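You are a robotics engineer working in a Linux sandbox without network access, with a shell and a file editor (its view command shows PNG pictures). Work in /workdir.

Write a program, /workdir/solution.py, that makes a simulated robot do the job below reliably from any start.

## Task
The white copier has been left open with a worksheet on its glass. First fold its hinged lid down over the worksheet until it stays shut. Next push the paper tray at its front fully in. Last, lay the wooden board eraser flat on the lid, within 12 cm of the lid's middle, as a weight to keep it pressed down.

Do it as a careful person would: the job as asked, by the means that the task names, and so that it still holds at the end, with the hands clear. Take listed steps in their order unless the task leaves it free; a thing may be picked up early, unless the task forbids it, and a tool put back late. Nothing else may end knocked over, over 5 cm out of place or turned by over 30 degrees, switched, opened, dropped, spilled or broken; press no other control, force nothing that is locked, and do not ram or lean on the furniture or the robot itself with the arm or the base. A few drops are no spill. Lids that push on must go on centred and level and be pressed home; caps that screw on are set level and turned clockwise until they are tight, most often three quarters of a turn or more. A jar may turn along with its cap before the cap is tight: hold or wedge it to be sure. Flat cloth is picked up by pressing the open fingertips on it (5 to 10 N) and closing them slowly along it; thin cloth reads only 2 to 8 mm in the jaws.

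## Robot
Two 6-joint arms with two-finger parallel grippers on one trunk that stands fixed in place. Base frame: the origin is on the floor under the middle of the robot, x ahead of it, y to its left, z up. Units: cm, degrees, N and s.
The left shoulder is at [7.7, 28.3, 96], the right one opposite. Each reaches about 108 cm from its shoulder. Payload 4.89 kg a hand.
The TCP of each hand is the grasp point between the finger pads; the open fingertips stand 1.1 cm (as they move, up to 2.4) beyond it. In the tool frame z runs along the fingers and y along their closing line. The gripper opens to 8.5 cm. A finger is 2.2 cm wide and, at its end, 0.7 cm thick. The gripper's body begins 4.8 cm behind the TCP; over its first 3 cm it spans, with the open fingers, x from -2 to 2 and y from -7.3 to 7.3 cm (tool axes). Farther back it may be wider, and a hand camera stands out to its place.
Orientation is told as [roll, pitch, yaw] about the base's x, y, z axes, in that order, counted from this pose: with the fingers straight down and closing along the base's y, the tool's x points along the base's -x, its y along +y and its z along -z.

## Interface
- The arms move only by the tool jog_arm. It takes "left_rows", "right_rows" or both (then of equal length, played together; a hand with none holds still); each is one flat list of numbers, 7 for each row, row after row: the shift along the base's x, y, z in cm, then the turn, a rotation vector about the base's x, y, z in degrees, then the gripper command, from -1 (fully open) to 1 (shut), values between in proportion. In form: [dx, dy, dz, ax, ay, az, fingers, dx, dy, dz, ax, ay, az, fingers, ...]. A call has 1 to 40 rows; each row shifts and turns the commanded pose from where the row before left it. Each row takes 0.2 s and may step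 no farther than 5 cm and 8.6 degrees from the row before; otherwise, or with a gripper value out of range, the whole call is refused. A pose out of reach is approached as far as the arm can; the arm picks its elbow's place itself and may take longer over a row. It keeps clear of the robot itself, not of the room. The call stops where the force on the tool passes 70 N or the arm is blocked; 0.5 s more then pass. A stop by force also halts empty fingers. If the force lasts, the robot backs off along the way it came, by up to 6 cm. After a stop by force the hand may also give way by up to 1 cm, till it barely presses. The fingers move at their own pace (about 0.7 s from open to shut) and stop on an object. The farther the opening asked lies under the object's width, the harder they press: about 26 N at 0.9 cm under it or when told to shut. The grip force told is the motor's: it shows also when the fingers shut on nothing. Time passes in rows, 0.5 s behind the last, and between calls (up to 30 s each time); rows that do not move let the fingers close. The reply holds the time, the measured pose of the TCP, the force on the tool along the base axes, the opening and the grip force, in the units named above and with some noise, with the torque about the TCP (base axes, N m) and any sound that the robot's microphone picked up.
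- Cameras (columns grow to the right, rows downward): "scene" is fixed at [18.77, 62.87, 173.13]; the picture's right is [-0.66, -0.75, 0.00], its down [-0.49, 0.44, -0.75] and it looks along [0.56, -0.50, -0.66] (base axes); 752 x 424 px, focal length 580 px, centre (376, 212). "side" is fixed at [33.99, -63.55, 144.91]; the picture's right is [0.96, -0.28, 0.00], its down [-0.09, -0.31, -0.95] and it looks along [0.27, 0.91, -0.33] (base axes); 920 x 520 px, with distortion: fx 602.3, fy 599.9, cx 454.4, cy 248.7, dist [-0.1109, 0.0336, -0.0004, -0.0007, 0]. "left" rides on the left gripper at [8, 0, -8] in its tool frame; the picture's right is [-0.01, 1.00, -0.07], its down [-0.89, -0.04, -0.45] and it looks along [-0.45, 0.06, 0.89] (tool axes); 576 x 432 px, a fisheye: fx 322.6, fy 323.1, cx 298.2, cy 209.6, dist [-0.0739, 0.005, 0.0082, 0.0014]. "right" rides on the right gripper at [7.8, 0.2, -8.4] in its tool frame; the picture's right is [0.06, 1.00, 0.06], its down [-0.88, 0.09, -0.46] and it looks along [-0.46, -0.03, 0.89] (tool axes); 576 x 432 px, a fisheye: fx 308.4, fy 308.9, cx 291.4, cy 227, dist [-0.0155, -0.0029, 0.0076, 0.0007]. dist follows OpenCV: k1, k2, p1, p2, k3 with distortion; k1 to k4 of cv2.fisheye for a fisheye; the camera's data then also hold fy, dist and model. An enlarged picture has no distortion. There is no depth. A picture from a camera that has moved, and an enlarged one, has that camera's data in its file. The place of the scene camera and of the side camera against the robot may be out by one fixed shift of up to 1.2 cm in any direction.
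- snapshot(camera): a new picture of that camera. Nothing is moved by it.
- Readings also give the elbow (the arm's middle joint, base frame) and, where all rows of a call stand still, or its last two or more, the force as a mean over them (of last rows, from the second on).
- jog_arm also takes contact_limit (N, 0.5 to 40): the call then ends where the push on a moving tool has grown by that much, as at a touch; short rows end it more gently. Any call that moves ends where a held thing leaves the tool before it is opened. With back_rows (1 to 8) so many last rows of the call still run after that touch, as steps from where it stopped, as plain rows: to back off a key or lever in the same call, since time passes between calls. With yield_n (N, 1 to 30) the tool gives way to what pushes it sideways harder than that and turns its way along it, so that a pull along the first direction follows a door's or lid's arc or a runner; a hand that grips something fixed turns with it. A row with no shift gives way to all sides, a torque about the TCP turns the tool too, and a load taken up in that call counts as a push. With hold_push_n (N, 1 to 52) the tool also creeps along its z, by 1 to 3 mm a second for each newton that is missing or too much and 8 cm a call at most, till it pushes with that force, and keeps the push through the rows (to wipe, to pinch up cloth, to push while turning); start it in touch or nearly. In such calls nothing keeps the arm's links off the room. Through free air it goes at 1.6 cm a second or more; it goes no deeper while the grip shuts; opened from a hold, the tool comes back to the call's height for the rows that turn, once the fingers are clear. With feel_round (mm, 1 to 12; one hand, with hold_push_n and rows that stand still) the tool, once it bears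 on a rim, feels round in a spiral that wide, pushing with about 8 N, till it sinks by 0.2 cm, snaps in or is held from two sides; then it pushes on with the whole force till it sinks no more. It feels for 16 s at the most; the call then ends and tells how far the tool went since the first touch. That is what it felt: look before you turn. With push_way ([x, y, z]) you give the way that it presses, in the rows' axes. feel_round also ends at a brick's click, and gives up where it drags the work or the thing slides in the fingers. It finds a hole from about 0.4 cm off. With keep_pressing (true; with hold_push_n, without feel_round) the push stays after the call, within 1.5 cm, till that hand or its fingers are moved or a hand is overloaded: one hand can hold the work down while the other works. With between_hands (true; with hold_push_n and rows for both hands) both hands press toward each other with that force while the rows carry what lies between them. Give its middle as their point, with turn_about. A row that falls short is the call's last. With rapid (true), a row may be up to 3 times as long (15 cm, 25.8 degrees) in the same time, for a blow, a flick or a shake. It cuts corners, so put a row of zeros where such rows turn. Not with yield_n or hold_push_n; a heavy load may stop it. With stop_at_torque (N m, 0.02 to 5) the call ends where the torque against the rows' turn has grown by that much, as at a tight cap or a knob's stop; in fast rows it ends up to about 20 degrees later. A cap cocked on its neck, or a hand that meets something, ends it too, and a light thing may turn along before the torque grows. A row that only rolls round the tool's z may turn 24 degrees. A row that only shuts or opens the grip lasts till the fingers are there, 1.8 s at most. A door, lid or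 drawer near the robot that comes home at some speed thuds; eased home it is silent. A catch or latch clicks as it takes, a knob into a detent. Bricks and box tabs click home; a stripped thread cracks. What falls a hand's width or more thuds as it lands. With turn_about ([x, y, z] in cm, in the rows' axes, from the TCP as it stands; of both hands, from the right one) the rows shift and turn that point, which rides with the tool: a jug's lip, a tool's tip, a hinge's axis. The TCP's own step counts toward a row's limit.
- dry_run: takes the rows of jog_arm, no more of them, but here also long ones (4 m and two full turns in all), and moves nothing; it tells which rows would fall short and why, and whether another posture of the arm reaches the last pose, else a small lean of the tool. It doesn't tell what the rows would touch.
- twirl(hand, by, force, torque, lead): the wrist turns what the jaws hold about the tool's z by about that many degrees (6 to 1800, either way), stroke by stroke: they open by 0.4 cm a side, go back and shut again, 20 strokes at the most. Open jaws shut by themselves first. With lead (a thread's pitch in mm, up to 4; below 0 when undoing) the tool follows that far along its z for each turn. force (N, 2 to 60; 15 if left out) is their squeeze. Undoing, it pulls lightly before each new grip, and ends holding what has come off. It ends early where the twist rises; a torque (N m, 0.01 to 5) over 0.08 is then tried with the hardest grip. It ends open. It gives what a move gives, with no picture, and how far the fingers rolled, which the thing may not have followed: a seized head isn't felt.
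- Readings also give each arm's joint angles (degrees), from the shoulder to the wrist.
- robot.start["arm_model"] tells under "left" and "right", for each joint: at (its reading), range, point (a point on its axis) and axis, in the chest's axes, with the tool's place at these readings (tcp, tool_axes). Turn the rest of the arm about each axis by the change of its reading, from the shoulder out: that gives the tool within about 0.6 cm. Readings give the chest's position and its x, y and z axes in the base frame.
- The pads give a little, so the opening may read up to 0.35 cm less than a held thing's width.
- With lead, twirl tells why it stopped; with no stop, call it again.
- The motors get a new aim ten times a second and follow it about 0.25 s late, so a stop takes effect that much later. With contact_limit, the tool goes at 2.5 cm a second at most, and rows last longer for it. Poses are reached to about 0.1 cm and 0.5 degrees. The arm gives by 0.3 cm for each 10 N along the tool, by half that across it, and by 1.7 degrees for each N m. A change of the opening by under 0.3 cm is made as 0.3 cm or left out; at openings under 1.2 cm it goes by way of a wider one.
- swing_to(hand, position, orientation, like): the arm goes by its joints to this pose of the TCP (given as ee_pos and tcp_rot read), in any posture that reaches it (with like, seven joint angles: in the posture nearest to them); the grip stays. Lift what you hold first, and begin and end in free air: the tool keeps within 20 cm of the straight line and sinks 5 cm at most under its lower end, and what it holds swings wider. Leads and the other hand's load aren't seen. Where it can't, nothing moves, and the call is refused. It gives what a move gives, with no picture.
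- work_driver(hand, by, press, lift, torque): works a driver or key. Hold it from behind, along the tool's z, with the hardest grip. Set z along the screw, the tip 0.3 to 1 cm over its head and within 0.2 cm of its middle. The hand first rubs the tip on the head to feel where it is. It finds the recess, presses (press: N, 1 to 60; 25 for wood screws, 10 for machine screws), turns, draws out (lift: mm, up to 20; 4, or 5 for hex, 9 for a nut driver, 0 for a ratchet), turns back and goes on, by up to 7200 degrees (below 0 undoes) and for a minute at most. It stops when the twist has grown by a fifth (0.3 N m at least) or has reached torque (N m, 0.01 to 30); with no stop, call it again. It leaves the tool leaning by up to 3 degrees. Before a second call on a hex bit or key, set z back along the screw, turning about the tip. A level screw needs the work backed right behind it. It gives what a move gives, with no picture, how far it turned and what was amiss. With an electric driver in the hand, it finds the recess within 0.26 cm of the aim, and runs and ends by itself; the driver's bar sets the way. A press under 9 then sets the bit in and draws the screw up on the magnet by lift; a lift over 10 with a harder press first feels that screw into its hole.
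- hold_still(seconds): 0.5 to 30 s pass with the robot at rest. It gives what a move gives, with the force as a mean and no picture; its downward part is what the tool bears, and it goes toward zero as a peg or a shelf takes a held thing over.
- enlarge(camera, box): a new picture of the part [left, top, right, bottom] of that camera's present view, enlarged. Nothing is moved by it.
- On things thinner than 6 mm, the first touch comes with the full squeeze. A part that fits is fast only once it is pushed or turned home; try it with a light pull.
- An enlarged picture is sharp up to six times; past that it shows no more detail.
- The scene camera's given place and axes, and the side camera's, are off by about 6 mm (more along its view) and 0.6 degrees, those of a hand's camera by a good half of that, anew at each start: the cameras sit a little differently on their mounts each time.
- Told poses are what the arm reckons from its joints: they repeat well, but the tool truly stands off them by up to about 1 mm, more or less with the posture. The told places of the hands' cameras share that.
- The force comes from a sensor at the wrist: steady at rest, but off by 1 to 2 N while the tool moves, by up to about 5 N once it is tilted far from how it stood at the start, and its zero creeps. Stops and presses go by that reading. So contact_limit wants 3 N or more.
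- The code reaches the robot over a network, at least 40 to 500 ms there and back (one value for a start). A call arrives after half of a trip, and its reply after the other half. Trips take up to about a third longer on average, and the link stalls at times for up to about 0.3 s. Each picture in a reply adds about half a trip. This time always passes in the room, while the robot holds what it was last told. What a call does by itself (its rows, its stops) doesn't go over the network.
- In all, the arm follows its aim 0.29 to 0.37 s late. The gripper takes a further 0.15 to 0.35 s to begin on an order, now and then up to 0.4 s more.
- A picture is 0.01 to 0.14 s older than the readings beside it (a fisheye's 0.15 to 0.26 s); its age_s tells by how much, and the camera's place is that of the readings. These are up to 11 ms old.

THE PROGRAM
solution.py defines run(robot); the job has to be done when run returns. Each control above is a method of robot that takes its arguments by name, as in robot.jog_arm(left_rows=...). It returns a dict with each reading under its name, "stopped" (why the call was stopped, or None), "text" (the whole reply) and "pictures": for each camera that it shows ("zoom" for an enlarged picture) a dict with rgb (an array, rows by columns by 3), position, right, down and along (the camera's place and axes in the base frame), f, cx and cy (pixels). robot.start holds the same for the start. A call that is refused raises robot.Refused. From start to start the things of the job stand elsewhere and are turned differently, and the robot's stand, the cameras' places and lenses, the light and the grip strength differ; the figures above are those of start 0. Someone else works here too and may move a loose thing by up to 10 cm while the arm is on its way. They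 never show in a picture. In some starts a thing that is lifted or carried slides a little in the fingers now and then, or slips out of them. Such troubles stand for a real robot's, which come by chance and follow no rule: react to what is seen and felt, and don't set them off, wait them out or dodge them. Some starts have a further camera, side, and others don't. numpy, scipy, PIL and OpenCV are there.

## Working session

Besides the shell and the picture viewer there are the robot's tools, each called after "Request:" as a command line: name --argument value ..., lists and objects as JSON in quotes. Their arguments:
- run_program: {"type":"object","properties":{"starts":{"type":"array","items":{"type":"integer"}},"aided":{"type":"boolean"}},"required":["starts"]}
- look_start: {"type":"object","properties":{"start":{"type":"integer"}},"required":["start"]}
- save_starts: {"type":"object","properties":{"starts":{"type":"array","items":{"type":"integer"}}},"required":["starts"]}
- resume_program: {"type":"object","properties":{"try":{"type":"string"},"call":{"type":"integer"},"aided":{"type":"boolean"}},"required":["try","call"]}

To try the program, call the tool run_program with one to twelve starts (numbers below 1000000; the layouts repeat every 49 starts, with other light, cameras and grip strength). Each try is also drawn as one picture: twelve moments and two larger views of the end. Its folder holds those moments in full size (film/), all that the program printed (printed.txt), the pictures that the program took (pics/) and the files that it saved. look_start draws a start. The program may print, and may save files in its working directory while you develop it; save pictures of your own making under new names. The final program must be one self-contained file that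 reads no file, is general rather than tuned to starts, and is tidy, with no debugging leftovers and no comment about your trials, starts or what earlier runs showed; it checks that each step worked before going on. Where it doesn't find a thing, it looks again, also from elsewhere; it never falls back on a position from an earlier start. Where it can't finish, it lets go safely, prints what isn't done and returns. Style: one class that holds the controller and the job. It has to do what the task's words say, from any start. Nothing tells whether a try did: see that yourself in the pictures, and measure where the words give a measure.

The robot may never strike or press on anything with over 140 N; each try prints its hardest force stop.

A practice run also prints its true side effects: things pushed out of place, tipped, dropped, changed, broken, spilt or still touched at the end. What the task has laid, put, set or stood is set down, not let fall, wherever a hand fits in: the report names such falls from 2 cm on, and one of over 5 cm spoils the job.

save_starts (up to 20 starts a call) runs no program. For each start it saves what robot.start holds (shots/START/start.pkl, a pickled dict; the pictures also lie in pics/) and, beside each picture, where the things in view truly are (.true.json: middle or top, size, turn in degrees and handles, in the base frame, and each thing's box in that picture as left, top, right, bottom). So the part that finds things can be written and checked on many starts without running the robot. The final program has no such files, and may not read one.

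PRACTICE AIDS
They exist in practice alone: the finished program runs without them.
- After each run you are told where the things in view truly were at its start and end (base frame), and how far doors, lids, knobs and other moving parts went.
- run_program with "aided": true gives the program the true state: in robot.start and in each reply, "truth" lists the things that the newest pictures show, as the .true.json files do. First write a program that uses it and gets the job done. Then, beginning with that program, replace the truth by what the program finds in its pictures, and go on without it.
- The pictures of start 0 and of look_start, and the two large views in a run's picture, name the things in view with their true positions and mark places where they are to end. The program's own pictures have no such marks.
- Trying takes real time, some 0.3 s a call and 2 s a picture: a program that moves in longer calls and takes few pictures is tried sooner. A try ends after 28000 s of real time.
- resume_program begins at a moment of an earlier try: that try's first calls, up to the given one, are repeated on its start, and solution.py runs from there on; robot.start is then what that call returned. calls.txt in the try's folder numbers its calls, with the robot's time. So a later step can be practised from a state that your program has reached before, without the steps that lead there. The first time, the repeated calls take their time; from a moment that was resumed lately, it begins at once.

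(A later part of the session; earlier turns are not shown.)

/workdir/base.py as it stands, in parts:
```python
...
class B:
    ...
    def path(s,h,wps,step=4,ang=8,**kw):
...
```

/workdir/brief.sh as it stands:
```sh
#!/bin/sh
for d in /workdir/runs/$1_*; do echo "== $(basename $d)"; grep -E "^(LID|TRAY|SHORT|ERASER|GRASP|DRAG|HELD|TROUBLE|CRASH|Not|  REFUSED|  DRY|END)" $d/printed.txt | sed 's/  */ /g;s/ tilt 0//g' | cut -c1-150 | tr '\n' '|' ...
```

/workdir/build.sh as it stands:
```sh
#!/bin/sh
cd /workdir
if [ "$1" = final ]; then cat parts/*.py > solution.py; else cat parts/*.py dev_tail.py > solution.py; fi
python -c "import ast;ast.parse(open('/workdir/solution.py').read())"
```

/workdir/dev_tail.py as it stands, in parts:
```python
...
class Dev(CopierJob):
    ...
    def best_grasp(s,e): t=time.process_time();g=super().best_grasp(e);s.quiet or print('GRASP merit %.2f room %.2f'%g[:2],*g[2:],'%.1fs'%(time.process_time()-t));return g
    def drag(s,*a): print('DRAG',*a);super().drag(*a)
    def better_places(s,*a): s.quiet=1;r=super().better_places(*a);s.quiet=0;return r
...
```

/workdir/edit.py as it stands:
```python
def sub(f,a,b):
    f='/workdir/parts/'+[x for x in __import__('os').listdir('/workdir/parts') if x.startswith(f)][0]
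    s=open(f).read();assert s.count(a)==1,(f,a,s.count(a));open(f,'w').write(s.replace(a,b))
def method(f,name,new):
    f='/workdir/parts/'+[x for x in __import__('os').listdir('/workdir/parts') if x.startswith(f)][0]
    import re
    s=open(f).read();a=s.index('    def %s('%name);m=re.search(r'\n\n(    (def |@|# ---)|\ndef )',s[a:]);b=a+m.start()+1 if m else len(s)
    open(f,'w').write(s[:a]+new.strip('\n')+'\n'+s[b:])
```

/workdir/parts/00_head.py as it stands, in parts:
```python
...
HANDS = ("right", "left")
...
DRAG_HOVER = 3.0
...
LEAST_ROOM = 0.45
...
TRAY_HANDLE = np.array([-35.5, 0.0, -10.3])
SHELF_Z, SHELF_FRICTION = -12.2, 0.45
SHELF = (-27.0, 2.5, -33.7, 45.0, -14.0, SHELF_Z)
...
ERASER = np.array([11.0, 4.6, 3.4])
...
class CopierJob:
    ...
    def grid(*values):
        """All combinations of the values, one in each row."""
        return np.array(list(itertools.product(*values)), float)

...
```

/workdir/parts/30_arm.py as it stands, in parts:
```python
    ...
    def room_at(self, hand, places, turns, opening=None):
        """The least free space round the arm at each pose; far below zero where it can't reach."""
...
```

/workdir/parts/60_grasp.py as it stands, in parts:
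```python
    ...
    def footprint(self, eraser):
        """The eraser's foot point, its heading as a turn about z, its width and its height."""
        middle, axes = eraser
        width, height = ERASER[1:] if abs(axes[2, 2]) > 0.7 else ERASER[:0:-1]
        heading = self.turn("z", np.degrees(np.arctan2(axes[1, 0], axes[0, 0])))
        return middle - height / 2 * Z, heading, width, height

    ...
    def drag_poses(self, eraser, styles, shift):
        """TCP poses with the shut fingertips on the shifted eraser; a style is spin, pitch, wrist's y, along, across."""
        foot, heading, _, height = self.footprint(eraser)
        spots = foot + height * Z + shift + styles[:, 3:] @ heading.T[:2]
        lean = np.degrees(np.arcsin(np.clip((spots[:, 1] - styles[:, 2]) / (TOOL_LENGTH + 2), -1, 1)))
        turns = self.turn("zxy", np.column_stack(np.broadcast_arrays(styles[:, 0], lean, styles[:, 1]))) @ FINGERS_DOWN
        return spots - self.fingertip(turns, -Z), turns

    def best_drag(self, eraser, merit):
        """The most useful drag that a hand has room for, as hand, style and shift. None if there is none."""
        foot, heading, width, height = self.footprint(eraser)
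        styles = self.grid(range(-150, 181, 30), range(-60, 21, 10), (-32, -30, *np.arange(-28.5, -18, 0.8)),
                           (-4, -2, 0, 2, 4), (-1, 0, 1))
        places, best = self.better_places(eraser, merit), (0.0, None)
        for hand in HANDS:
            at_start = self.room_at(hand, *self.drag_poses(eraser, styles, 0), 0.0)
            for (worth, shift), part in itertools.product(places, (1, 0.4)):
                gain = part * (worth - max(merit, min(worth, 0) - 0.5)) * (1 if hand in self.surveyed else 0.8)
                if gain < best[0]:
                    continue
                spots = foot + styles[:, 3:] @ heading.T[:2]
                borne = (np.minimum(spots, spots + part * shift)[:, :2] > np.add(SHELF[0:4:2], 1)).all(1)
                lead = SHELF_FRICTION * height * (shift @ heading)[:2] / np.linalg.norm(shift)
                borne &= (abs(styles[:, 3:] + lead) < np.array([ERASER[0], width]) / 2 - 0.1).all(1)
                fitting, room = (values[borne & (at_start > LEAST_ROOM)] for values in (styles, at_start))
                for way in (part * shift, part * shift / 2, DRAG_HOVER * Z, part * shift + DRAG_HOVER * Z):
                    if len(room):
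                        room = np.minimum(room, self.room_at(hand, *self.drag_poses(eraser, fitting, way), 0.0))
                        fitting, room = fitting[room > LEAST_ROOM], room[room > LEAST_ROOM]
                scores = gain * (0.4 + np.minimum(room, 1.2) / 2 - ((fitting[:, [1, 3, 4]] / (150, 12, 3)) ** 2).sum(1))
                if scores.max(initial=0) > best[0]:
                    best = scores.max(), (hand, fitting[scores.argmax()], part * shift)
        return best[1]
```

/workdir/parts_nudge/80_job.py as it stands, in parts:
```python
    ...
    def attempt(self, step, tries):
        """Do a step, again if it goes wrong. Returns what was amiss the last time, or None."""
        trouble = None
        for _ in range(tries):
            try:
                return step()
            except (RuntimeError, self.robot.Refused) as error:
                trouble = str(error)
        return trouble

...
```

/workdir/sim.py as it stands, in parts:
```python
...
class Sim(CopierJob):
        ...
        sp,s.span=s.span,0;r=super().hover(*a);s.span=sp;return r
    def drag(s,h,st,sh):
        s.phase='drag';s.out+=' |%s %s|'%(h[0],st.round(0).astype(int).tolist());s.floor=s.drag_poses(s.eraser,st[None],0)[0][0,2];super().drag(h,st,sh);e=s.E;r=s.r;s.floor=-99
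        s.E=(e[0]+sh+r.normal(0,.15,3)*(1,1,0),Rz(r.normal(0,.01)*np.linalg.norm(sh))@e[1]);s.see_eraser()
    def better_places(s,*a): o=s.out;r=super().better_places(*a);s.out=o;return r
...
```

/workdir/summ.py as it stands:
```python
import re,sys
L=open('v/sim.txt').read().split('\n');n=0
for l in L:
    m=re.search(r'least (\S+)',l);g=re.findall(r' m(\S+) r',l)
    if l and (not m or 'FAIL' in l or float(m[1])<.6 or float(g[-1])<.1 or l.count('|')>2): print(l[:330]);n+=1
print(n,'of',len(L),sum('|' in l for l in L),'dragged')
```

Request:
run_program --starts '[31,33,34,35,72,51,57,63,66,70,71,62]' --aided true

```text
start 31: the program ran to its end; ended at 162 s after 67 calls; force stops 0; side effects: none; picture: runs/023_start31/film.png
truly, at the start (base frame, cm): copier lid middle [79.3, -29.1, 101.4], turned to 46.1 degrees (shut 0.0, open 80.0); copier paper tray middle [61.7, -26.9, 80.5], slid to 8.53 (shut 0.0, open 22.0); board eraser middle [73.4, -55.6, 81.1], turned 13.0 degrees
truly, at the end (base frame, cm): copier lid middle [75.6, -29.6, 90.8], turned to -0.0 degrees (shut 0.0, open 80.0); copier paper tray middle [70.2, -25.9, 80.5], slid to 0.0 (shut 0.0, open 22.0); board eraser middle [75.6, -29.2, 93.3], turned 14.0 degrees
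truly, parts that move: copier lid turns from 0 (shut) to 80 (open) degrees: 46.1 at the start, -0 to 46.1 on the way, -0 at the end; copier paper tray slides from 0 (shut) to 220 (open) mm: 85.3 at the start, -0 to 85.3 on the way, 0 at the end; copier power key slides from 0 (shut) to 3 (open) mm: -0 at the start, -0 to -0 on the way, -0 at the end; copier copy key slides from 0 (shut) to 3 (open) mm: -0 at the start, -0 to -0 on the way, -0 at the end

start 33: the program ran to its end; ended at 166 s after 75 calls; force stops 0; side effects: none; picture: runs/023_start33/film.png
truly, at the start (base frame, cm): copier lid middle [81.3, 23.2, 100.9], turned to 44.3 degrees (shut 0.0, open 80.0); copier paper tray middle [64.3, 11.7, 80.3], slid to 11.69 (shut 0.0, open 22.0); board eraser middle [96.4, 1.3, 81.0], turned 50.0 degrees
truly, at the end (base frame, cm): copier lid middle [78.9, 20.7, 90.6], turned to -0.0 degrees (shut 0.0, open 80.0); copier paper tray middle [72.4, 20.1, 80.3], slid to 0.0 (shut 0.0, open 22.0); board eraser middle [78.7, 20.8, 93.2], turned 55.0 degrees; copier copy key middle [57.8, 29.7, 89.5], slid to -0.0 (shut 0.0, open 0.3); copier power key middle [64.4, 36.6, 89.5], slid to -0.0 (shut 0.0, open 0.3)
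truly, parts that move: copier lid turns from 0 (shut) to 80 (open) degrees: 44.3 at the start, -0 to 44.3 on the way, -0 at the end; copier paper tray slides from 0 (shut) to 220 (open) mm: 116.9 at the start, -0 to 116.9 on the way, 0 at the end; copier power key slides from 0 (shut) to 3 (open) mm: -0 at the start, -0 to -0 on the way, -0 at the end; copier copy key slides from 0 (shut) to 3 (open) mm: -0 at the start, -0 to -0 on the way, -0 at the end

start 34: the program ran to its end; ended at 129 s after 55 calls; force stops 0; side effects: none; picture: runs/023_start34/film.png
truly, at the start (base frame, cm): copier lid middle [81.0, -28.1, 102.4], turned to 54.4 degrees (shut 0.0, open 80.0); copier paper tray middle [60.5, -25.6, 80.1], slid to 10.0 (shut 0.0, open 22.0); board eraser middle [75.2, -51.9, 80.8], turned 15.0 degrees
truly, at the end (base frame, cm): copier lid middle [75.8, -28.6, 90.4], turned to -0.0 degrees (shut 0.0, open 80.0); copier paper tray middle [70.6, -24.8, 80.1], slid to 0.0 (shut 0.0, open 22.0); board eraser middle [75.9, -55.9, 80.8], turned 24.0 degrees; copier plug middle [95.6, -52.6, 89.1], turned -85.0 degrees; copier cord middle [93.2, -49.0, 80.6]; sums worksheet middle [73.9, -28.5, 88.9], its own corners [[82.4, -13.0, 88.9], [61.0, -16.4, 88.9], [65.4, -44.0, 88.9], [86.8, -40.5, 88.9]], 100% lying open; book bag middle [68.1, -62.0, 63.1], turned -175.0 degrees; copier middle [72.3, -24.6, 84.0], turned -85.0 degrees; stack of copier paper middle [71.2, -24.7, 80.4], turned -85.0 degrees; yarn cake middle [71.9, -36.7, 51.9]; yarn cake middle [83.4, -35.7, 51.9]; yarn basket middle [76.5, -23.7, 60.1], turned -85.0 degrees
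truly, parts that move: copier lid turns from 0 (shut) to 80 (open) degrees: 54.4 at the start, -0 to 54.4 on the way, -0 at the end; copier paper tray slides from 0 (shut) to 220 (open) mm: 100 at the start, -0 to 100 on the way, 0 at the end; copier power key slides from 0 (shut) to 3 (open) mm: -0 at the start, -0 to -0 on the way, -0 at the end; copier copy key slides from 0 (shut) to 3 (open) mm: -0 at the start, -0 to -0 on the way, -0 at the end

start 35: the program ran to its end; ended at 155 s after 67 calls; force stops 0; side effects: none; picture: runs/023_start35/film.png
truly, at the start (base frame, cm): copier lid middle [85.8, 50.2, 103.5], turned to 50.0 degrees (shut 0.0, open 80.0); copier paper tray middle [69.4, 41.4, 81.9], slid to 8.7 (shut 0.0, open 22.0); board eraser middle [96.9, 29.6, 82.6], turned 56.0 degrees
truly, at the end (base frame, cm): copier lid middle [82.4, 47.3, 92.2], turned to -0.0 degrees (shut 0.0, open 80.0); copier paper tray middle [75.9, 47.2, 81.9], slid to 0.0 (shut 0.0, open 22.0); board eraser middle [82.4, 47.4, 94.8], turned 55.0 degrees
truly, parts that move: copier lid turns from 0 (shut) to 80 (open) degrees: 50 at the start, -0 to 50 on the way, -0 at the end; copier paper tray slides from 0 (shut) to 220 (open) mm: 87 at the start, -0 to 87 on the way, 0 at the end; copier power key slides from 0 (shut) to 3 (open) mm: -0 at the start, -0 to -0 on the way, -0 at the end; copier copy key slides from 0 (shut) to 3 (open) mm: -0 at the start, -0 to -0 on the way, -0 at the end

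start 72: the program ran to its end; ended at 115 s after 48 calls; force stops 0; side effects: none; picture: runs/023_start72/film.png
truly, at the start (base frame, cm): copier lid middle [92.8, -20.6, 103.2], turned to 51.9 degrees (shut 0.0, open 80.0); copier paper tray middle [73.9, -16.9, 81.2], slid to 9.05 (shut 0.0, open 22.0); board eraser middle [87.3, -47.3, 81.9], turned 7.0 degrees
truly, at the end (base frame, cm): copier lid middle [88.0, -20.7, 91.5], turned to -0.0 degrees (shut 0.0, open 80.0); copier paper tray middle [83.0, -16.7, 81.2], slid to 0.0 (shut 0.0, open 22.0); board eraser middle [82.9, -48.6, 81.9], turned 7.0 degrees; copier plug middle [106.4, -45.9, 90.2], turned -88.0 degrees; copier cord middle [104.1, -42.1, 81.7]; book bag middle [78.4, -53.7, 64.3], turned -178.0 degrees; copier middle [84.8, -16.6, 85.1], turned -88.0 degrees; yarn cake middle [83.7, -28.6, 53.0]
truly, parts that move: copier lid turns from 0 (shut) to 80 (open) degrees: 51.9 at the start, -0 to 51.9 on the way, -0 at the end; copier paper tray slides from 0 (shut) to 220 (open) mm: 90.5 at the start, -0 to 90.5 on the way, 0 at the end; copier power key slides from 0 (shut) to 3 (open) mm: -0 at the start, -0 to -0 on the way, -0 at the end; copier copy key slides from 0 (shut) to 3 (open) mm: -0 at the start, -0 to -0 on the way, -0 at the end

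start 51: the program ran to its end; ended at 153 s after 64 calls; force stops 0; side effects: none; picture: runs/023_start51/film.png
truly, at the start (base frame, cm): copier lid middle [83.6, -32.9, 102.4], turned to 50.0 degrees (shut 0.0, open 80.0); copier paper tray middle [64.3, -30.9, 80.8], slid to 9.52 (shut 0.0, open 22.0); board eraser middle [75.0, -59.0, 81.5], turned 8.0 degrees
truly, at the end (base frame, cm): copier lid middle [79.2, -33.5, 91.1], turned to -0.0 degrees (shut 0.0, open 80.0); copier paper tray middle [73.8, -29.8, 80.8], slid to 0.0 (shut 0.0, open 22.0); board eraser middle [79.1, -33.3, 93.7], turned 8.0 degrees
truly, parts that move: copier lid turns from 0 (shut) to 80 (open) degrees: 50 at the start, -0 to 50 on the way, -0 at the end; copier paper tray slides from 0 (shut) to 220 (open) mm: 95.2 at the start, -0 to 95.2 on the way, 0 at the end; copier power key slides from 0 (shut) to 3 (open) mm: -0 at the start, -0 to -0 on the way, -0 at the end; copier copy key slides from 0 (shut) to 3 (open) mm: -0 at the start, -0 to -0 on the way, -0 at the end

start 57: the program ran to its end; ended at 137 s after 61 calls; force stops 0; side effects: none; picture: runs/023_start57/film.png
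truly, at the start (base frame, cm): copier lid middle [98.7, -11.7, 102.9], turned to 50.0 degrees (shut 0.0, open 80.0); copier paper tray middle [79.0, -8.9, 81.3], slid to 10.0 (shut 0.0, open 22.0); board eraser middle [92.6, -36.8, 82.0], turned -89.0 degrees
truly, at the end (base frame, cm): copier lid middle [94.3, -12.0, 91.6], turned to -0.0 degrees (shut 0.0, open 80.0); copier paper tray middle [89.0, -8.1, 81.3], slid to 0.0 (shut 0.0, open 22.0); board eraser middle [90.5, -15.2, 94.2], turned -89.0 degrees
truly, parts that move: copier lid turns from 0 (shut) to 80 (open) degrees: 50 at the start, -0 to 50 on the way, -0 at the end; copier paper tray slides from 0 (shut) to 220 (open) mm: 100 at the start, -0 to 100 on the way, 0 at the end; copier copy key slides from 0 (shut) to 3 (open) mm: -0 at the start, -0 to -0 on the way, -0 at the end; copier power key slides from 0 (shut) to 3 (open) mm: -0 at the start, -0 to -0 on the way, -0 at the end

start 63: the program ran to its end; ended at 149 s after 66 calls; force stops 0; side effects: none; picture: runs/023_start63/film.png
truly, at the start (base frame, cm): copier lid middle [73.0, -44.8, 103.1], turned to 54.5 degrees (shut 0.0, open 80.0); copier paper tray middle [53.1, -39.3, 80.7], slid to 10.0 (shut 0.0, open 22.0); board eraser middle [66.8, -67.5, 81.4], turned -165.0 degrees; framed tulip picture middle [55.5, -81.2, 133.4], turned 176.0 degrees
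truly, at the end (base frame, cm): copier lid middle [67.7, -44.4, 91.0], turned to -0.0 degrees (shut 0.0, open 80.0); copier paper tray middle [63.1, -39.9, 80.7], slid to 0.0 (shut 0.0, open 22.0); board eraser middle [67.8, -44.2, 93.6], turned -166.0 degrees; framed tulip picture middle [55.5, -81.2, 133.4], turned 176.0 degrees
truly, parts that move: copier lid turns from 0 (shut) to 80 (open) degrees: 54.5 at the start, -0 to 54.5 on the way, -0 at the end; copier paper tray slides from 0 (shut) to 220 (open) mm: 100 at the start, -0 to 100 on the way, 0 at the end; copier power key slides from 0 (shut) to 3 (open) mm: -0 at the start, -0 to -0 on the way, -0 at the end; copier copy key slides from 0 (shut) to 3 (open) mm: -0 at the start, -0 to -0 on the way, -0 at the end

start 66: the program ran to its end; ended at 133 s after 61 calls; force stops 0; side effects: none; picture: runs/023_start66/film.png
truly, at the start (base frame, cm): copier lid middle [93.8, -20.0, 101.0], turned to 43.9 degrees (shut 0.0, open 80.0); copier paper tray middle [76.7, -15.5, 80.5], slid to 8.87 (shut 0.0, open 22.0); board eraser middle [87.7, -45.6, 81.2], turned 147.0 degrees
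truly, at the end (base frame, cm): copier lid middle [90.4, -20.0, 90.8], turned to -0.0 degrees (shut 0.0, open 80.0); copier paper tray middle [85.5, -15.7, 80.5], slid to 0.0 (shut 0.0, open 22.0); board eraser middle [90.5, -19.7, 93.4], turned 147.0 degrees
truly, parts that move: copier lid turns from 0 (shut) to 80 (open) degrees: 43.9 at the start, -0 to 43.9 on the way, -0 at the end; copier paper tray slides from 0 (shut) to 220 (open) mm: 88.7 at the start, -0 to 88.7 on the way, 0 at the end; copier power key slides from 0 (shut) to 3 (open) mm: -0 at the start, -0 to -0 on the way, -0 at the end; copier copy key slides from 0 (shut) to 3 (open) mm: -0 at the start, -0 to -0 on the way, -0 at the end

start 70: the program ran to its end; ended at 98 s after 45 calls; force stops 0; side effects: none; picture: runs/023_start70/film.png
truly, at the start (base frame, cm): copier lid middle [81.6, 17.9, 101.3], turned to 47.6 degrees (shut 0.0, open 80.0); copier paper tray middle [64.2, 9.2, 80.1], slid to 10.0 (shut 0.0, open 22.0); board eraser middle [98.4, -0.7, 80.7], turned -50.0 degrees
truly, at the end (base frame, cm): copier lid middle [78.5, 15.3, 90.4], turned to -0.0 degrees (shut 0.0, open 80.0); copier paper tray middle [72.0, 15.5, 80.1], slid to 0.0 (shut 0.0, open 22.0); board eraser middle [94.9, -1.8, 80.7], turned -50.0 degrees; copier plug middle [108.4, 6.4, 89.0], turned -51.0 degrees; copier cord middle [104.3, 8.1, 80.5]; sums worksheet middle [76.9, 14.3, 88.9], its own corners [[75.2, 31.9, 88.9], [59.4, 17.1, 88.9], [78.5, -3.3, 88.9], [94.3, 11.5, 88.9]], 100% lying open; copier middle [73.4, 16.6, 83.9], turned -51.0 degrees; book bag middle [90.8, -16.7, 63.1], turned -141.0 degrees; yarn cake middle [88.8, 13.7, 51.8]; yarn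 cake middle [79.8, 6.4, 51.8]; yarn basket middle [76.4, 19.7, 60.1], turned -51.0 degrees
truly, parts that move: copier lid turns from 0 (shut) to 80 (open) degrees: 47.6 at the start, -0 to 47.6 on the way, -0 at the end; copier paper tray slides from 0 (shut) to 220 (open) mm: 100 at the start, -0 to 100 on the way, 0 at the end; copier power key slides from 0 (shut) to 3 (open) mm: -0 at the start, -0 to -0 on the way, -0 at the end; copier copy key slides from 0 (shut) to 3 (open) mm: -0 at the start, -0 to -0 on the way, -0 at the end

start 71: the program ran to its end; ended at 113 s after 49 calls; force stops 0; side effects: none; picture: runs/023_start71/film.png
truly, at the start (base frame, cm): copier lid middle [72.5, -32.0, 102.9], turned to 47.6 degrees (shut 0.0, open 80.0); copier paper tray middle [55.3, -26.5, 81.7], slid to 8.6 (shut 0.0, open 22.0); board eraser middle [68.1, -55.1, 82.4], turned -12.0 degrees; framed tulip picture middle [55.9, -68.3, 134.4], turned 176.0 degrees
truly, at the end (base frame, cm): copier lid middle [68.6, -31.7, 92.0], turned to -0.0 degrees (shut 0.0, open 80.0); copier paper tray middle [64.0, -27.1, 81.7], slid to 0.0 (shut 0.0, open 22.0); board eraser middle [64.0, -58.2, 82.4], turned -11.0 degrees; copier plug middle [84.2, -58.6, 90.7], turned -94.0 degrees; copier cord middle [82.4, -54.6, 82.2]; book bag middle [55.6, -63.5, 64.8], turned 176.0 degrees; copier middle [65.7, -27.2, 85.6], turned -94.0 degrees; stack of copier paper middle [64.6, -27.1, 82.0], turned -94.0 degrees; yarn cake middle [63.4, -39.1, 53.5]; yarn cake middle [74.9, -39.9, 53.5]; copier copy key middle [62.0, -9.7, 90.9], slid to -0.0 (shut 0.0, open 0.3); yarn basket middle [70.0, -27.0, 61.8], turned -94.0 degrees
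truly, parts that move: copier lid turns from 0 (shut) to 80 (open) degrees: 47.6 at the start, -0 to 47.6 on the way, -0 at the end; copier paper tray slides from 0 (shut) to 220 (open) mm: 86 at the start, -0 to 86 on the way, 0 at the end; copier power key slides from 0 (shut) to 3 (open) mm: -0 at the start, -0 to -0 on the way, -0 at the end; copier copy key slides from 0 (shut) to 3 (open) mm: -0 at the start, -0 to -0 on the way, -0 at the end

start 62: the program ran to its end; ended at 149 s after 64 calls; force stops 0; side effects: none; picture: runs/023_start62/film.png
truly, at the start (base frame, cm): copier lid middle [92.4, -11.1, 103.6], turned to 53.7 degrees (shut 0.0, open 80.0); copier paper tray middle [72.5, -9.1, 81.3], slid to 9.49 (shut 0.0, open 22.0); board eraser middle [86.6, -37.6, 82.0], turned 84.0 degrees
truly, at the end (base frame, cm): copier lid middle [87.3, -11.7, 91.6], turned to -0.0 degrees (shut 0.0, open 80.0); copier paper tray middle [81.9, -8.0, 81.3], slid to 0.0 (shut 0.0, open 22.0); board eraser middle [87.3, -11.5, 94.2], turned 114.0 degrees
truly, parts that move: copier lid turns from 0 (shut) to 80 (open) degrees: 53.7 at the start, -0 to 53.7 on the way, -0 at the end; copier paper tray slides from 0 (shut) to 220 (open) mm: 94.9 at the start, -0 to 94.9 on the way, 0 at the end; copier power key slides from 0 (shut) to 3 (open) mm: -0 at the start, -0 to -0 on the way, -0 at the end; copier copy key slides from 0 (shut) to 3 (open) mm: -0 at the start, -0 to -0 on the way, -0 at the end
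```

```bash
cd /workdir && for s in 34 70 71 72; do echo == $s; grep -A14 -E "^DRAG" runs/023_start$s/printed.txt | cut -c1-170 | grep -v "^   view\|  plan" | head -14;  grep -A25 -E "^(CRASH|TROUBLE|Not)" runs/023_start$s/printed.txt | cut -c1-170 | tail -12; done
```

```text
== 34
DRAG right [ 60.    0.  -26.1   0.    0. ] [ 0.05 -3.53  0.  ] 15.0
  108.6 l 19 [-66.85  33.16  18.29] F [ 0.3  0.1 -0.2] op 0.0 gap 7.01 
  114.4 r 22 [-17.08 -26.91  -0.65] F [-0.1  0.2  0.6] op 0.0 gap 2.58 
  116.8 r 4 [-17.12 -27.96  -3.32] F [ 0.3 -0.1  0.3] op 0.0 gap 1.66 15
    fit [-17.04 -27.43 -10.45] 10 tilt 0 shown 52 share 0.96 backing 15.0
    fit [-17.03 -27.41 -10.49] 10 tilt 0 shown 52 share 0.96 backing 15.0
    fit [-26.65 -21.44   1.7 ] -88 tilt 0 shown 14 share 0.25 backing 0.0
ERASER [-17.04 -27.43 -10.45] 10 tilt 0  TRUE [-16.97 -27.58 -10.34] 10 tilt 0 0
  121.7 r 20 [-17.17 -27.96  -6.3 ] F [-0.  -0.1  0.7] op 0.0 gap 1.73 4 stopped in row 17 (right hand): the force on the tool changed by as mu
  126.5 r 19 [-16.83 -31.58  -6.21] F [ 0.5  6.1 15.3] op 0.0 gap 1.90 
  128.7 r 4 [-16.93 -31.84  -3.96] F [ 0.8 -0.2  0.3] op 0.0 gap 1.96 15
           ~~~~~~~~~~~~~~~^^^^^^^^^
  File "solution.py", line 1183, in attempt
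    return step()
  File "solution.py", line 1261, in f
    try: return step()
                ~~~~^^
  File "solution.py", line 1159, in lay_eraser
    slips += self.drag(*drag, DRAG_PRESSES[drags - 1 - effort])
TypeError: unsupported operand type(s) for +=: 'int' and 'NoneType'

END t 128.7
                                                                                                                                                                          
== 70
DRAG right [-120.   -30.   -27.7    0.     0. ] [-7.64  0.45  0.  ] 15.0
  95.0 r 29 [ -8.51 -27.02   1.25] F [-3.3 -2.1  1.6] op 0.0 gap 2.92 
  97.5 r 5 [ -9.5  -28.22  -3.08] F [-2.8 -2.   1.6] op 0.0 gap 1.89 15
    fit [-10.23 -27.66 -10.46] -85 tilt 0 shown 18 share 0.15 backing -0.0
    fit [-12.67 -27.62 -10.5 ] -89 tilt 0 shown 29 share 0.94 backing 0.0
    fit [-10.8 -17.6   1.7] -5 tilt 0 shown 7 share 0.00 backing 0.0
ERASER None  TRUE [-12.56 -27.88 -10.53] -89 tilt 0 0
TROUBLE TypeError("unsupported operand type(s) for +=: 'int' and 'NoneType'")
CRASH Traceback (most recent call last):
  File "solution.py", line 1266, in run
    try: j.work()
         ~~~~~~^^
  File "solution.py", line 1196, in work
           ~~~~~~~~~~~~~~~^^^^^^^^^
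  File "solution.py", line 1183, in attempt
    return step()
  File "solution.py", line 1261, in f
    try: return step()
                ~~~~^^
  File "solution.py", line 1159, in lay_eraser
    slips += self.drag(*drag, DRAG_PRESSES[drags - 1 - effort])
TypeError: unsupported operand type(s) for +=: 'int' and 'NoneType'

END t 97.5
                                                                                                                                                                          
== 71
DRAG right [ 60.    0.  -23.7   0.    0. ] [-3.92 -3.29  0.  ] 15.0
  94.9 r 14 [-11.65 -25.12   5.51] F [-0.1  1.   0.5] op 0.0 gap 3.27 
  99.9 r 12 [-13.05 -28.59  -3.12] F [0.2 0.4 0.2] op 0.0 gap 1.36 15
    fit [-13.11 -27.66 -10.46] -8 tilt 0 shown 53 share 0.96 backing 17.6
    fit [-13.11 -27.66 -10.48] -8 tilt 0 shown 53 share 0.96 backing 17.6
    fit [-18.8 -24.4   1.7] 15 tilt 0 shown 6 share 0.00 backing 0.0
ERASER [-13.11 -27.66 -10.46] -8 tilt 0  TRUE [-13.04 -27.64 -10.49] -8 tilt 0 0
  104.8 r 21 [-13.03 -28.61  -6.23] F [-0.1  0.7  1.9] op 0.0 gap 1.19 4 stopped in row 19 (right hand): the force on the tool changed by as mu
  110.3 r 23 [-16.74 -31.54  -6.19] F [ 2.6  3.2 15.2] op 0.0 gap 2.36 
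  112.4 r 4 [-16.94 -31.56  -3.9 ] F [0.3 0.7 0.1] op 0.0 gap 2.32 15
    fit [-13.11 -27.66 -10.46] -8 tilt 0 shown 6 share 0.00 backing 0.0
    fit [-16.93 -31.02 -10.48] -8 tilt 0 shown 49 share 0.96 backing 16.2
           ~~~~~~~~~~~~~~~^^^^^^^^^
  File "solution.py", line 1183, in attempt
    return step()
  File "solution.py", line 1261, in f
    try: return step()
                ~~~~^^
  File "solution.py", line 1159, in lay_eraser
    slips += self.drag(*drag, DRAG_PRESSES[drags - 1 - effort])
TypeError: unsupported operand type(s) for +=: 'int' and 'NoneType'

END t 112.4
                                                                                                                                                                          
== 72
DRAG right [-30.    0.  -23.7   0.    0. ] [-5.05 -1.23  0.  ] 15.0
  96.9 r 9 [-14.09 -25.88   5.15] F [0.7 0.7 0.4] op 0.0 gap 3.55 
  102.1 r 14 [-15.35 -31.21  -3.2 ] F [0.9 1.  0.8] op 0.0 gap 1.32 15
    fit [-15.88 -30.79 -10.48] 5 tilt 0 shown 43 share 0.96 backing 15.6
    fit [-15.87 -30.8  -10.49] 5 tilt 0 shown 44 share 0.96 backing 15.6
    fit [-30.4 -36.4   1.7] 0 tilt 0 shown 0 share 0.00 backing 0.0
ERASER [-15.87 -30.8  -10.49] 5 tilt 0  TRUE [-15.97 -30.74 -10.53] 5 tilt 0 0
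  106.9 r 20 [-15.36 -31.22  -6.24] F [0.9 0.8 1.4] op 0.0 gap 1.35 4 stopped in row 19 (right hand): the force on the tool changed by as mu
  112.3 r 23 [-19.94 -32.22  -6.25] F [ 9.1  1.9 14.3] op 0.0 gap 1.70 
  114.4 r 4 [-20.31 -32.3   -4.13] F [1.  0.9 0.2] op 0.0 gap 1.83 15
    fit [-15.8  -31.55 -10.49] 4 tilt 0 shown 24 share 0.50 backing 0.0
    fit [-20.33 -31.93 -10.5 ] 5 tilt 0 shown 45 share 0.96 backing 14.9
           ~~~~~~~~~~~~~~~^^^^^^^^^
  File "solution.py", line 1183, in attempt
    return step()
  File "solution.py", line 1261, in f
    try: return step()
                ~~~~^^
  File "solution.py", line 1159, in lay_eraser
    slips += self.drag(*drag, DRAG_PRESSES[drags - 1 - effort])
TypeError: unsupported operand type(s) for +=: 'int' and 'NoneType'

END t 114.4
                                                                                                                                                                          
```

```bash
cd /workdir && cat > /tmp/e3.py <<'EOF'
import sys; sys.path.insert(0,'/workdir')
from edit import *
sub('00','-12.2, 0.45','-12.2, 0.6')
method('60','best_drag','''
    def best_drag(self, eraser, merit):
        """The most useful drag that a hand has room for, as hand, style and shift. None if there is none."""
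        foot, heading, width, height = self.footprint(eraser)
        styles = self.grid(range(-150, 181, 30), range(-60, 21, 10), (-32, -30, *np.arange(-28.5, -18, 0.8)),
                           (-4, -2, 0, 2, 4), (-1, 0, 1))
        spots = foot + styles[:, 3:] @ heading.T[:2]
        places, best = self.better_places(eraser, merit), (0.0, None)
        for hand in HANDS:
            at_start = self.room_at(hand, *self.drag_poses(eraser, styles, 0), 0.0)
            for (worth, whole), part in itertools.product(places, (1, 0.4)):
                gain = part * (worth - max(merit, min(worth, 0) - 0.5)) * (1 if hand in self.surveyed else 0.8)
                if gain < best[0]:
                    continue
                shift, room = part * whole, at_start.copy()
                lead = SHELF_FRICTION * height * (shift @ heading)[:2] / np.linalg.norm(shift)
                overhung = (np.minimum(spots, spots + shift)[:, :2] < np.add(SHELF[0:4:2], 1)).any(1)
                tipping = (abs(styles[:, 3:] + lead) > np.array([ERASER[0], width]) / 2 - 0.1).any(1)
                room[overhung | tipping] = 0
                for way in (shift, shift / 2, DRAG_HOVER * Z, shift + DRAG_HOVER * Z):
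                    fit = room > LEAST_ROOM
                    if fit.any():
                        there = self.room_at(hand, *self.drag_poses(eraser, styles[fit], way), 0.0)
                        room[fit] = np.minimum(room[fit], there)
                flaw = (styles[:, 1] / 150) ** 2 + (((styles[:, 3:] + lead / 3) / (12, 3)) ** 2).sum(1)
                scores = gain * (0.4 + np.minimum(room, 1.2) / 2 - flaw) * (room > LEAST_ROOM)
                if scores.max() > best[0]:
                    best = scores.max(), (hand, styles[scores.argmax()], shift)
        return best[1]
''')
sub('80','(RuntimeError, self.robot.Refused)','(RuntimeError, ValueError, self.robot.Refused)')
EOF
python /tmp/e3.py; sed -i "s/print('DRAG',\*a);super().drag(\*a)/print('DRAG',*a);return super().drag(*a)/" dev_tail.py
sed -i 's/def drag(s,h,st,sh):/def drag(s,h,st,sh,pr):/; s/super().drag(h,st,sh);/super().drag(h,st,sh,pr);/; s/@e\[1\]);s.see_eraser()$/@e[1]);s.see_eraser();return False/' sim.py
for f in parts/*; do echo $f $(tail -c 2 $f | xxd -p) $(head -c 1 $f | xxd -p); done
./build.sh && (OMP_NUM_THREADS=1 timeout 570 python sim.py "range(36)" "[0,1,2]" > v/sim.txt; python summ.py)
```

```text
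parts/00_head.py
parts/10_camera.py
parts/15_copier_sight.py
parts/20_eraser_sight.py
parts/30_arm.py
parts/40_motion.py
parts/45_view.py
parts/50_copier_steps.py
parts/60_grasp.py
parts/70_eraser_steps.py
parts/80_job.py
24/0 r r (-18.1 -28.6 43) m-1.68 r-0.49 |l [0, -40, -24, -2, 0]| (-23.6 -28.7 41) m0.54 r2.16 PICK l [0.0, -20.0, -20.0, -1.8, 1.0, 0.0] LAID 0 least 0.42 lay cpl 3.19 cpu 11s t 124
26/0 r l (-16.6 -27.2 22) m0.91 r1.12 PICK r [0.0, -20.0, -0.5, -3.1, 0.0, 0.0] LAID 0 least 0.31 lay cap 1.03 cpu 3s t 103
9/1 l r (-9.2 -27.8 31) m-2.88 r-0.92 FAIL tray no hand fits in beside the eraser least 3.50 tray tip 3.50 cpu 9s t 55
24/1 r r (-12.8 -31.4 26) m-3.68 r-0.88 |r [0, -30, -20, -2, 1]| (-23.2 -30.7 23) m0.89 r1.95 PICK l [0.0, -34.0, -18.0, -1.3, 0.0, 0.0] LAID 0 least 0.38 survey cpl 0.38 cpu 11s t 130
18/2 l r (-7.9 -28.6 -80) m-7.82 r-4.27 FAIL tray no hand fits in beside the eraser least 2.99 tray tip 3.47 cpu 8s t 56
24/2 r r (-14.2 -28.3 17) m-3.26 r-1.43 FAIL tray no hand fits in beside the eraser least 3.15 tray tip 3.15 cpu 10s t 50
6 of 109 34 draggedbash: xxd: command not found
bash: xxd: command not found
bash: xxd: command not found
bash: xxd: command not found
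bash: xxd: command not found
bash: xxd: command not found
bash: xxd: command not found
bash: xxd: command not found
bash: xxd: command not found
bash: xxd: command not found
bash: xxd: command not found
bash: xxd: command not found
bash: xxd: command not found
bash: xxd: command not found
bash: xxd: command not found
bash: xxd: command not found
bash: xxd: command not found
bash: xxd: command not found
bash: xxd: command not found
bash: xxd: command not found
bash: xxd: command not found
bash: xxd: command not found
```

Request:
run_program --starts '[34,72,70,71]' --aided true

```text
start 34: the program ran to its end; ended at 197 s after 79 calls; force stops 0; side effects: none; picture: runs/024_start34/film.png
truly, at the start (base frame, cm): copier lid middle [81.0, -28.1, 102.4], turned to 54.4 degrees (shut 0.0, open 80.0); copier paper tray middle [60.5, -25.6, 80.1], slid to 10.0 (shut 0.0, open 22.0); board eraser middle [75.2, -51.9, 80.8], turned 15.0 degrees
truly, at the end (base frame, cm): copier lid middle [75.8, -28.6, 90.4], turned to -0.0 degrees (shut 0.0, open 80.0); copier paper tray middle [70.5, -24.8, 80.1], slid to 0.0 (shut 0.0, open 22.0); board eraser middle [75.8, -28.3, 93.0], turned 22.0 degrees
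truly, parts that move: copier lid turns from 0 (shut) to 80 (open) degrees: 54.4 at the start, -0 to 54.4 on the way, -0 at the end; copier paper tray slides from 0 (shut) to 220 (open) mm: 100 at the start, -0 to 100 on the way, 0 at the end; copier power key slides from 0 (shut) to 3 (open) mm: -0 at the start, -0 to -0 on the way, -0 at the end; copier copy key slides from 0 (shut) to 3 (open) mm: -0 at the start, -0 to -0 on the way, -0 at the end

start 72: the program ran to its end; ended at 202 s after 79 calls; force stops 0; side effects: none; picture: runs/024_start72/film.png
truly, at the start (base frame, cm): copier lid middle [92.8, -20.6, 103.2], turned to 51.9 degrees (shut 0.0, open 80.0); copier paper tray middle [73.9, -16.9, 81.2], slid to 9.05 (shut 0.0, open 22.0); board eraser middle [87.3, -47.3, 81.9], turned 7.0 degrees
truly, at the end (base frame, cm): copier lid middle [88.0, -20.7, 91.5], turned to -0.0 degrees (shut 0.0, open 80.0); copier paper tray middle [83.0, -16.7, 81.2], slid to 0.0 (shut 0.0, open 22.0); board eraser middle [88.0, -20.4, 94.1], turned 7.0 degrees
truly, parts that move: copier lid turns from 0 (shut) to 80 (open) degrees: 51.9 at the start, -0 to 51.9 on the way, -0 at the end; copier paper tray slides from 0 (shut) to 220 (open) mm: 90.5 at the start, -0 to 90.5 on the way, 0 at the end; copier power key slides from 0 (shut) to 3 (open) mm: -0 at the start, -0 to -0 on the way, -0 at the end; copier copy key slides from 0 (shut) to 3 (open) mm: -0 at the start, -0 to -0 on the way, -0 at the end

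start 70: the program ran to its end; ended at 174 s after 75 calls; force stops 0; side effects: none; picture: runs/024_start70/film.png
truly, at the start (base frame, cm): copier lid middle [81.6, 17.9, 101.3], turned to 47.6 degrees (shut 0.0, open 80.0); copier paper tray middle [64.2, 9.2, 80.1], slid to 10.0 (shut 0.0, open 22.0); board eraser middle [98.4, -0.7, 80.7], turned -50.0 degrees
truly, at the end (base frame, cm): copier lid middle [78.5, 15.3, 90.4], turned to -0.0 degrees (shut 0.0, open 80.0); copier paper tray middle [72.0, 15.5, 80.1], slid to 0.0 (shut 0.0, open 22.0); board eraser middle [76.8, 14.0, 92.9], turned -45.0 degrees
truly, parts that move: copier lid turns from 0 (shut) to 80 (open) degrees: 47.6 at the start, -0 to 47.6 on the way, -0 at the end; copier paper tray slides from 0 (shut) to 220 (open) mm: 100 at the start, -0 to 100 on the way, 0 at the end; copier power key slides from 0 (shut) to 3 (open) mm: -0 at the start, -0 to -0 on the way, -0 at the end; copier copy key slides from 0 (shut) to 3 (open) mm: -0 at the start, -0 to -0 on the way, -0 at the end

start 71: the program ran to its end; ended at 229 s after 91 calls; force stops 0; side effects: none; picture: runs/024_start71/film.png
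truly, at the start (base frame, cm): copier lid middle [72.5, -32.0, 102.9], turned to 47.6 degrees (shut 0.0, open 80.0); copier paper tray middle [55.3, -26.5, 81.7], slid to 8.6 (shut 0.0, open 22.0); board eraser middle [68.1, -55.1, 82.4], turned -12.0 degrees; framed tulip picture middle [55.9, -68.3, 134.4], turned 176.0 degrees
truly, at the end (base frame, cm): copier lid middle [68.5, -31.7, 92.0], turned to -0.0 degrees (shut 0.0, open 80.0); copier paper tray middle [63.9, -27.1, 81.7], slid to 0.0 (shut 0.0, open 22.0); board eraser middle [68.5, -31.4, 94.6], turned -21.0 degrees; framed tulip picture middle [55.9, -68.3, 134.4], turned 176.0 degrees; copier copy key middle [62.0, -9.7, 90.9], slid to -0.0 (shut 0.0, open 0.3)
truly, parts that move: copier lid turns from 0 (shut) to 80 (open) degrees: 47.6 at the start, -0 to 47.6 on the way, -0 at the end; copier paper tray slides from 0 (shut) to 220 (open) mm: 86 at the start, -0 to 86 on the way, 0 at the end; copier power key slides from 0 (shut) to 3 (open) mm: -0 at the start, -0 to -0 on the way, -0 at the end; copier copy key slides from 0 (shut) to 3 (open) mm: -0 at the start, -0 to -0 on the way, -0 at the end
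```

```bash
cd /workdir && cat > /tmp/e4.py <<'EOF'
import sys; sys.path.insert(0,'/workdir')
from edit import *
sub('00','-12.2, 0.6','-12.2, 0.5')
sub('60','''                tipping = (abs(styles[:, 3:] + lead) > np.array([ERASER[0], width]) / 2 - 0.1).any(1)
                room[overhung | tipping] = 0
''','''                tipping = (abs(styles[:, 3:] + lead) - np.array([ERASER[0], width]) / 2).max(1)
                room[overhung] = 0
''')
sub('60','''                scores = gain * (0.4 + np.minimum(room, 1.2) / 2 - flaw) * (room > LEAST_ROOM)
''','''                flaw += 3 * np.maximum(tipping + 0.4, 0)
                scores = gain * (0.4 + np.minimum(room, 1.2) / 2) * np.exp(-1.2 * flaw) * (room > LEAST_ROOM)
''')
EOF
python /tmp/e4.py; OMP_NUM_THREADS=1 python sim.py "[9,18,24,13]" "[1,2]"; ./brief.sh 024 | cut -c1-2500
```

```text
9/1 l r (-9.2 -27.8 31) m-2.88 r-0.92 |r [150, -20, -20, -4, 0]| (-20.9 -28.6 31) m0.88 r1.98 PICK l [0.0, -38.0, -16.5, -2.3, 0.0, 0.0] LAID 0 least 0.86 drag bump 0.86 cpu 11s t 136
18/1 l r (-12.4 -31.4 26) m-0.23 r1.31 |r [90, -40, -24, 0, 0]| (-20.9 -31.1 20) m1.03 r1.48 PICK r [0.0, -12.0, -13.0, -1.3, 0.0, 0.0] LAID 7 least 1.55 pick tip 1.55 cpu 8s t 109
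24/1 r r (-12.8 -31.4 26) m-3.68 r-0.88 |r [0, -30, -20, -2, 1]| (-23.2 -30.7 23) m0.89 r1.95 PICK l [0.0, -34.0, -18.0, -1.3, 0.0, 0.0] LAID 0 least 0.38 survey cpl 0.38 cpu 11s t 130
13/1 r r (-21.6 -31.0 -19) m0.72 r0.88 PICK r [180.0, 32.0, 5.5, -1.8, 0.0, 0.0] LAID 0 least 0.91 pick cpl 0.91 cpu 5s t 90
9/2 l r (-13.1 -30.8 -72) m-0.81 r0.24 |r [0, -30, -19, -2, -1]| (-23.7 -31.5 -76) m1.00 r1.58 PICK l [0.0, 22.0, -14.0, -1.3, 0.0, 0.0] LAID 0 least 1.19 drag cpl 1.19 cpu 11s t 133
18/2 l r (-7.9 -28.6 -80) m-7.82 r-4.27 |r [90, -60, -26, 0, 1]| (-23.7 -28.8 -71) m1.02 r2.11 PICK r [0.0, 16.0, -7.5, -3.1, 1.0, 0.0] FAIL lay the lid's middle is out of reach least 0.83 pick tip 0.83 cpu 8s t 96
24/2 r r (-14.2 -28.3 17) m-3.26 r-1.43 |r [30, -10, -19, -4, -1]| (-20.9 -28.5 16) m0.91 r2.07 PICK l [0.0, -52.0, -7.0, -3.6, 0.0, 0.0] LAID 0 least 0.34 drag cpl 0.34 cpu 13s t 127
13/2 r r (-19.8 -30.7 11) m0.12 r0.52 |r [90, -10, -24, 0, 0]| (-23.7 -28.8 13) m0.51 r1.37 PICK r [0.0, -20.0, -17.0, -4.1, 0.0, 0.0] LAID 0 least 1.25 drag bump 1.25 cpu 10s t 111
== 024_start34
LID 54.0 54.4|TRAY 10.0 10.0|SHORT 0.05|LID 0.0 -0.0|SHORT -0.34|TRAY 0.4 0.0|ERASER [-17.04 -27.49 -10.45] 10 TRUE [-16.96 -27.59 -10.34] 10 0|GRASP merit 0.45 room 0.91 right [ 0. -44. 0. -4.1 0. 0. ] 6.5 0.3s|DRAG right [ 90. 0. -26.1 0. 1. ] [ 0.04 -3.51 0. ] 15.0|ERASER [-17.06 -27.44 -10.44] 10 TRUE [-16.96 -27.59 -10.34] 10 0|ERASER [-16.84 -31.45 -10.49] 17 TRUE [-16.72 -31.63 -10.34] 17 0|GRASP merit 1.27 room 1.75 right [ 0. 2. -9. -0.5 0. 0. ] 6.5 0.3s|ERASER [-16.76 -31.48 -10.48] 17 TRUE [-16.72 -31.63 -10.34] 17 0|HELD [-0.42 -0. 1.57] [-0.38 0.07 1.17] [-16.97 -30.83 -5.84] 17 tilt 7 TRUE [-16.87 -31.01 -5.74] 17 9|HELD [-0.38 0.07 1.17] [-0.38 0.07 1.17] [-14.49 -3.98 5.21] 17 TRUE [-14.37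 -4.13 5.36] 17 2|ERASER [-14.36 -4.03 1.69] 17 TRUE [-14.27 -4.14 1.86] 17 0|END t 197.1|
== 024_start70
LID 48.0 47.6|TRAY 10.2 10.0|SHORT -0.18|LID 0.0 -0.0|SHORT -0.11|TRAY 0.0 0.0|ERASER [ -9.37 -29.05 -10.46] -89 TRUE [ -9.07 -29.14 -10.53] -89 0|GRASP merit 0.42 room 1.88 right [ 0. 10. -20.5 -1.8 1. 0. ] 8.5 0.1s|DRAG right [-120. -30. -27.7 0. -1. ] [-7.63 0.45 0. ] 15.0|ERASER [ -9.21 -29.02 -10.46] -89 TRUE [ -9.07 -29.14 -10.53] -89 0|ERASER [-16.75 -28.6 -10.5 ] -84 TRUE [-16.65 -28.65 -10.53] -84 0|GRASP merit 1.29 room 2.09 right [ 0. 10. -8.5 -2.3 0. 0. ] 6.5 0.3s|ERASER [-16.52 -28.52 -10.51] -84 TRUE [-16.65 -28.65 -10.53] -84 0|HELD [-2.17 0. 1.25] [-2.17 0. 1.25] [-17.14 -28.62 -6.17] -84 TRUE [-17.22 -28.71 -6.13] -84 0|HELD [-2.17 0. 1.25] [-2.17 0. 1.25] [-16.36 -4. 5.16] -84 TRUE [-16.44 -4.1 5.17] -84 1|ERASER [-16.42 -4.06 1.69] -84 TRUE [-16.58 -4.12 1.67] -84 0|END t 174.1|
== 024_start71
LID 48.0 47.6|TRAY 8.6 8.6|SHORT 0.03|LID 0.0 -0.0|SHORT -0.42|TRAY 0.0 0.0|ERASER [-13.05 -27.7 -10.48] -7 TRUE [-13. -27.64 -10.49] -8 0|GRASP merit -0.87 room -0.08 right [ 0. 10. -0.5 -2.3 1. 0. ] 8.5 0.3s|DRAG right [ 60. 0. -23.7 0. 0. ] [-3.95 -3.3 0. ] 15.0|ERASER [-13.07 -27.65 -10.46] -7 TRUE [-13. -27.64 -10.49] -8 0|ERASER [-16.96 -31.06 -10.48] -8 TRUE [-16.87 -31.12 -10.49] -8 0|GRASP merit 1.21 room 1.56 right [ 0. 28. 3.5 0. 0. 0. ] 6.5 0.3s|ERASER [-16.92 -31.1 -10.47] -7 TRUE [-16.87 -31.12 -10.49] -8 0|ERASER [-16.98 -31.11 -10.48] -6 TRUE [-16.97 -31.03 -10.49] -7 0|GRASP merit 1.21 room 1.54 right [ 0. 22. 5. 0.5 0. 0. ] 6.5 0.3s|ERASER [-16.95 -31.03 -10.47] -7 TRUE [-16.97 -31.03 -10.49] -7 0|HELD [0.6 0. 2.01] [0.6 0. 2.01] [-16.92 -30.8 -6.14] -7 TRUE [-16.89 -30.72 -6.09] -7 1|HELD [0.6 0. 2.01] [0.6 0. 2.01] [-14.44 -4.01 5.17] -17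 TRUE [-14.38 -3.97 5.31] -17 3|ERASER [-14.29 -3.98 1.7 ] -17 TRUE [-14.28 -3.97 1.71] -17 0|END t 229.2|
== 024_start72
LID 51.0 51.9|TRAY 9.0 9.05|SHORT -0.14|LID 0.0 -0.0|SHORT -0.17|TRAY 0.0 0.0|ERASER [-15.94 -30.77 -10.48] 5 TRUE [-15.94 -30.73 -10.52] 5 0|GRASP merit 0.23 room 0.58 right [ 0. 4. -11.5 -1.8 0. 0. ] 6.5 0.2s|DRAG right [-30. 0. -22.9 0. 0. ] [-5.06 -1.23 0. ] 15.0|ERASER [-11.55 -28.16 -10.5 ] 5 TRUE [-11.65 -28.16 -10.52] 5 0|GRASP merit -1.44 room -0.54 right [ 0. -6. -3.5 -1.8 0. 0. ] 6.5 0.2s|DRAG right [ 90. 0. -23.7 0. 0. ] [-9.45 -3.84 0. ] 15.0|ERASER [-11.64 -27.99 -10.49] 5 TRUE [-11.65 -28.16 -10.52] 5 0|ERASER [-20. -31.5 -10.49] 5 TRUE [-19.96 -31.51 -10.52] 5 0|GRASP merit 0.39 room 0.72 right [ 0. -10. -14. -1.3 0. 0. ] 7.0 0.2s|ERASER [-19.87 -31.5 -10.49] 5 TRUE [-19.96 -31.51 -10.52] 5 0|HELD [-1.21 0. 2.14] [-1.21 0. 2.14] [-20.06 -30.66 -6.6 ] 5 TRUE [-20.13 -30.6 -6.52] 5 3|HELD [-1.21 0. 2.14] [-1.21 0. 2.14] [-14.46 -3.97 5.16] 5 TRUE [-14.51 -3.86 5.18] 5 3|ERASER [-14.42 -3.86 1.7 ] 5 TRUE [-14.41 -3.87 1.68] 5 0|END t 202.3|
```

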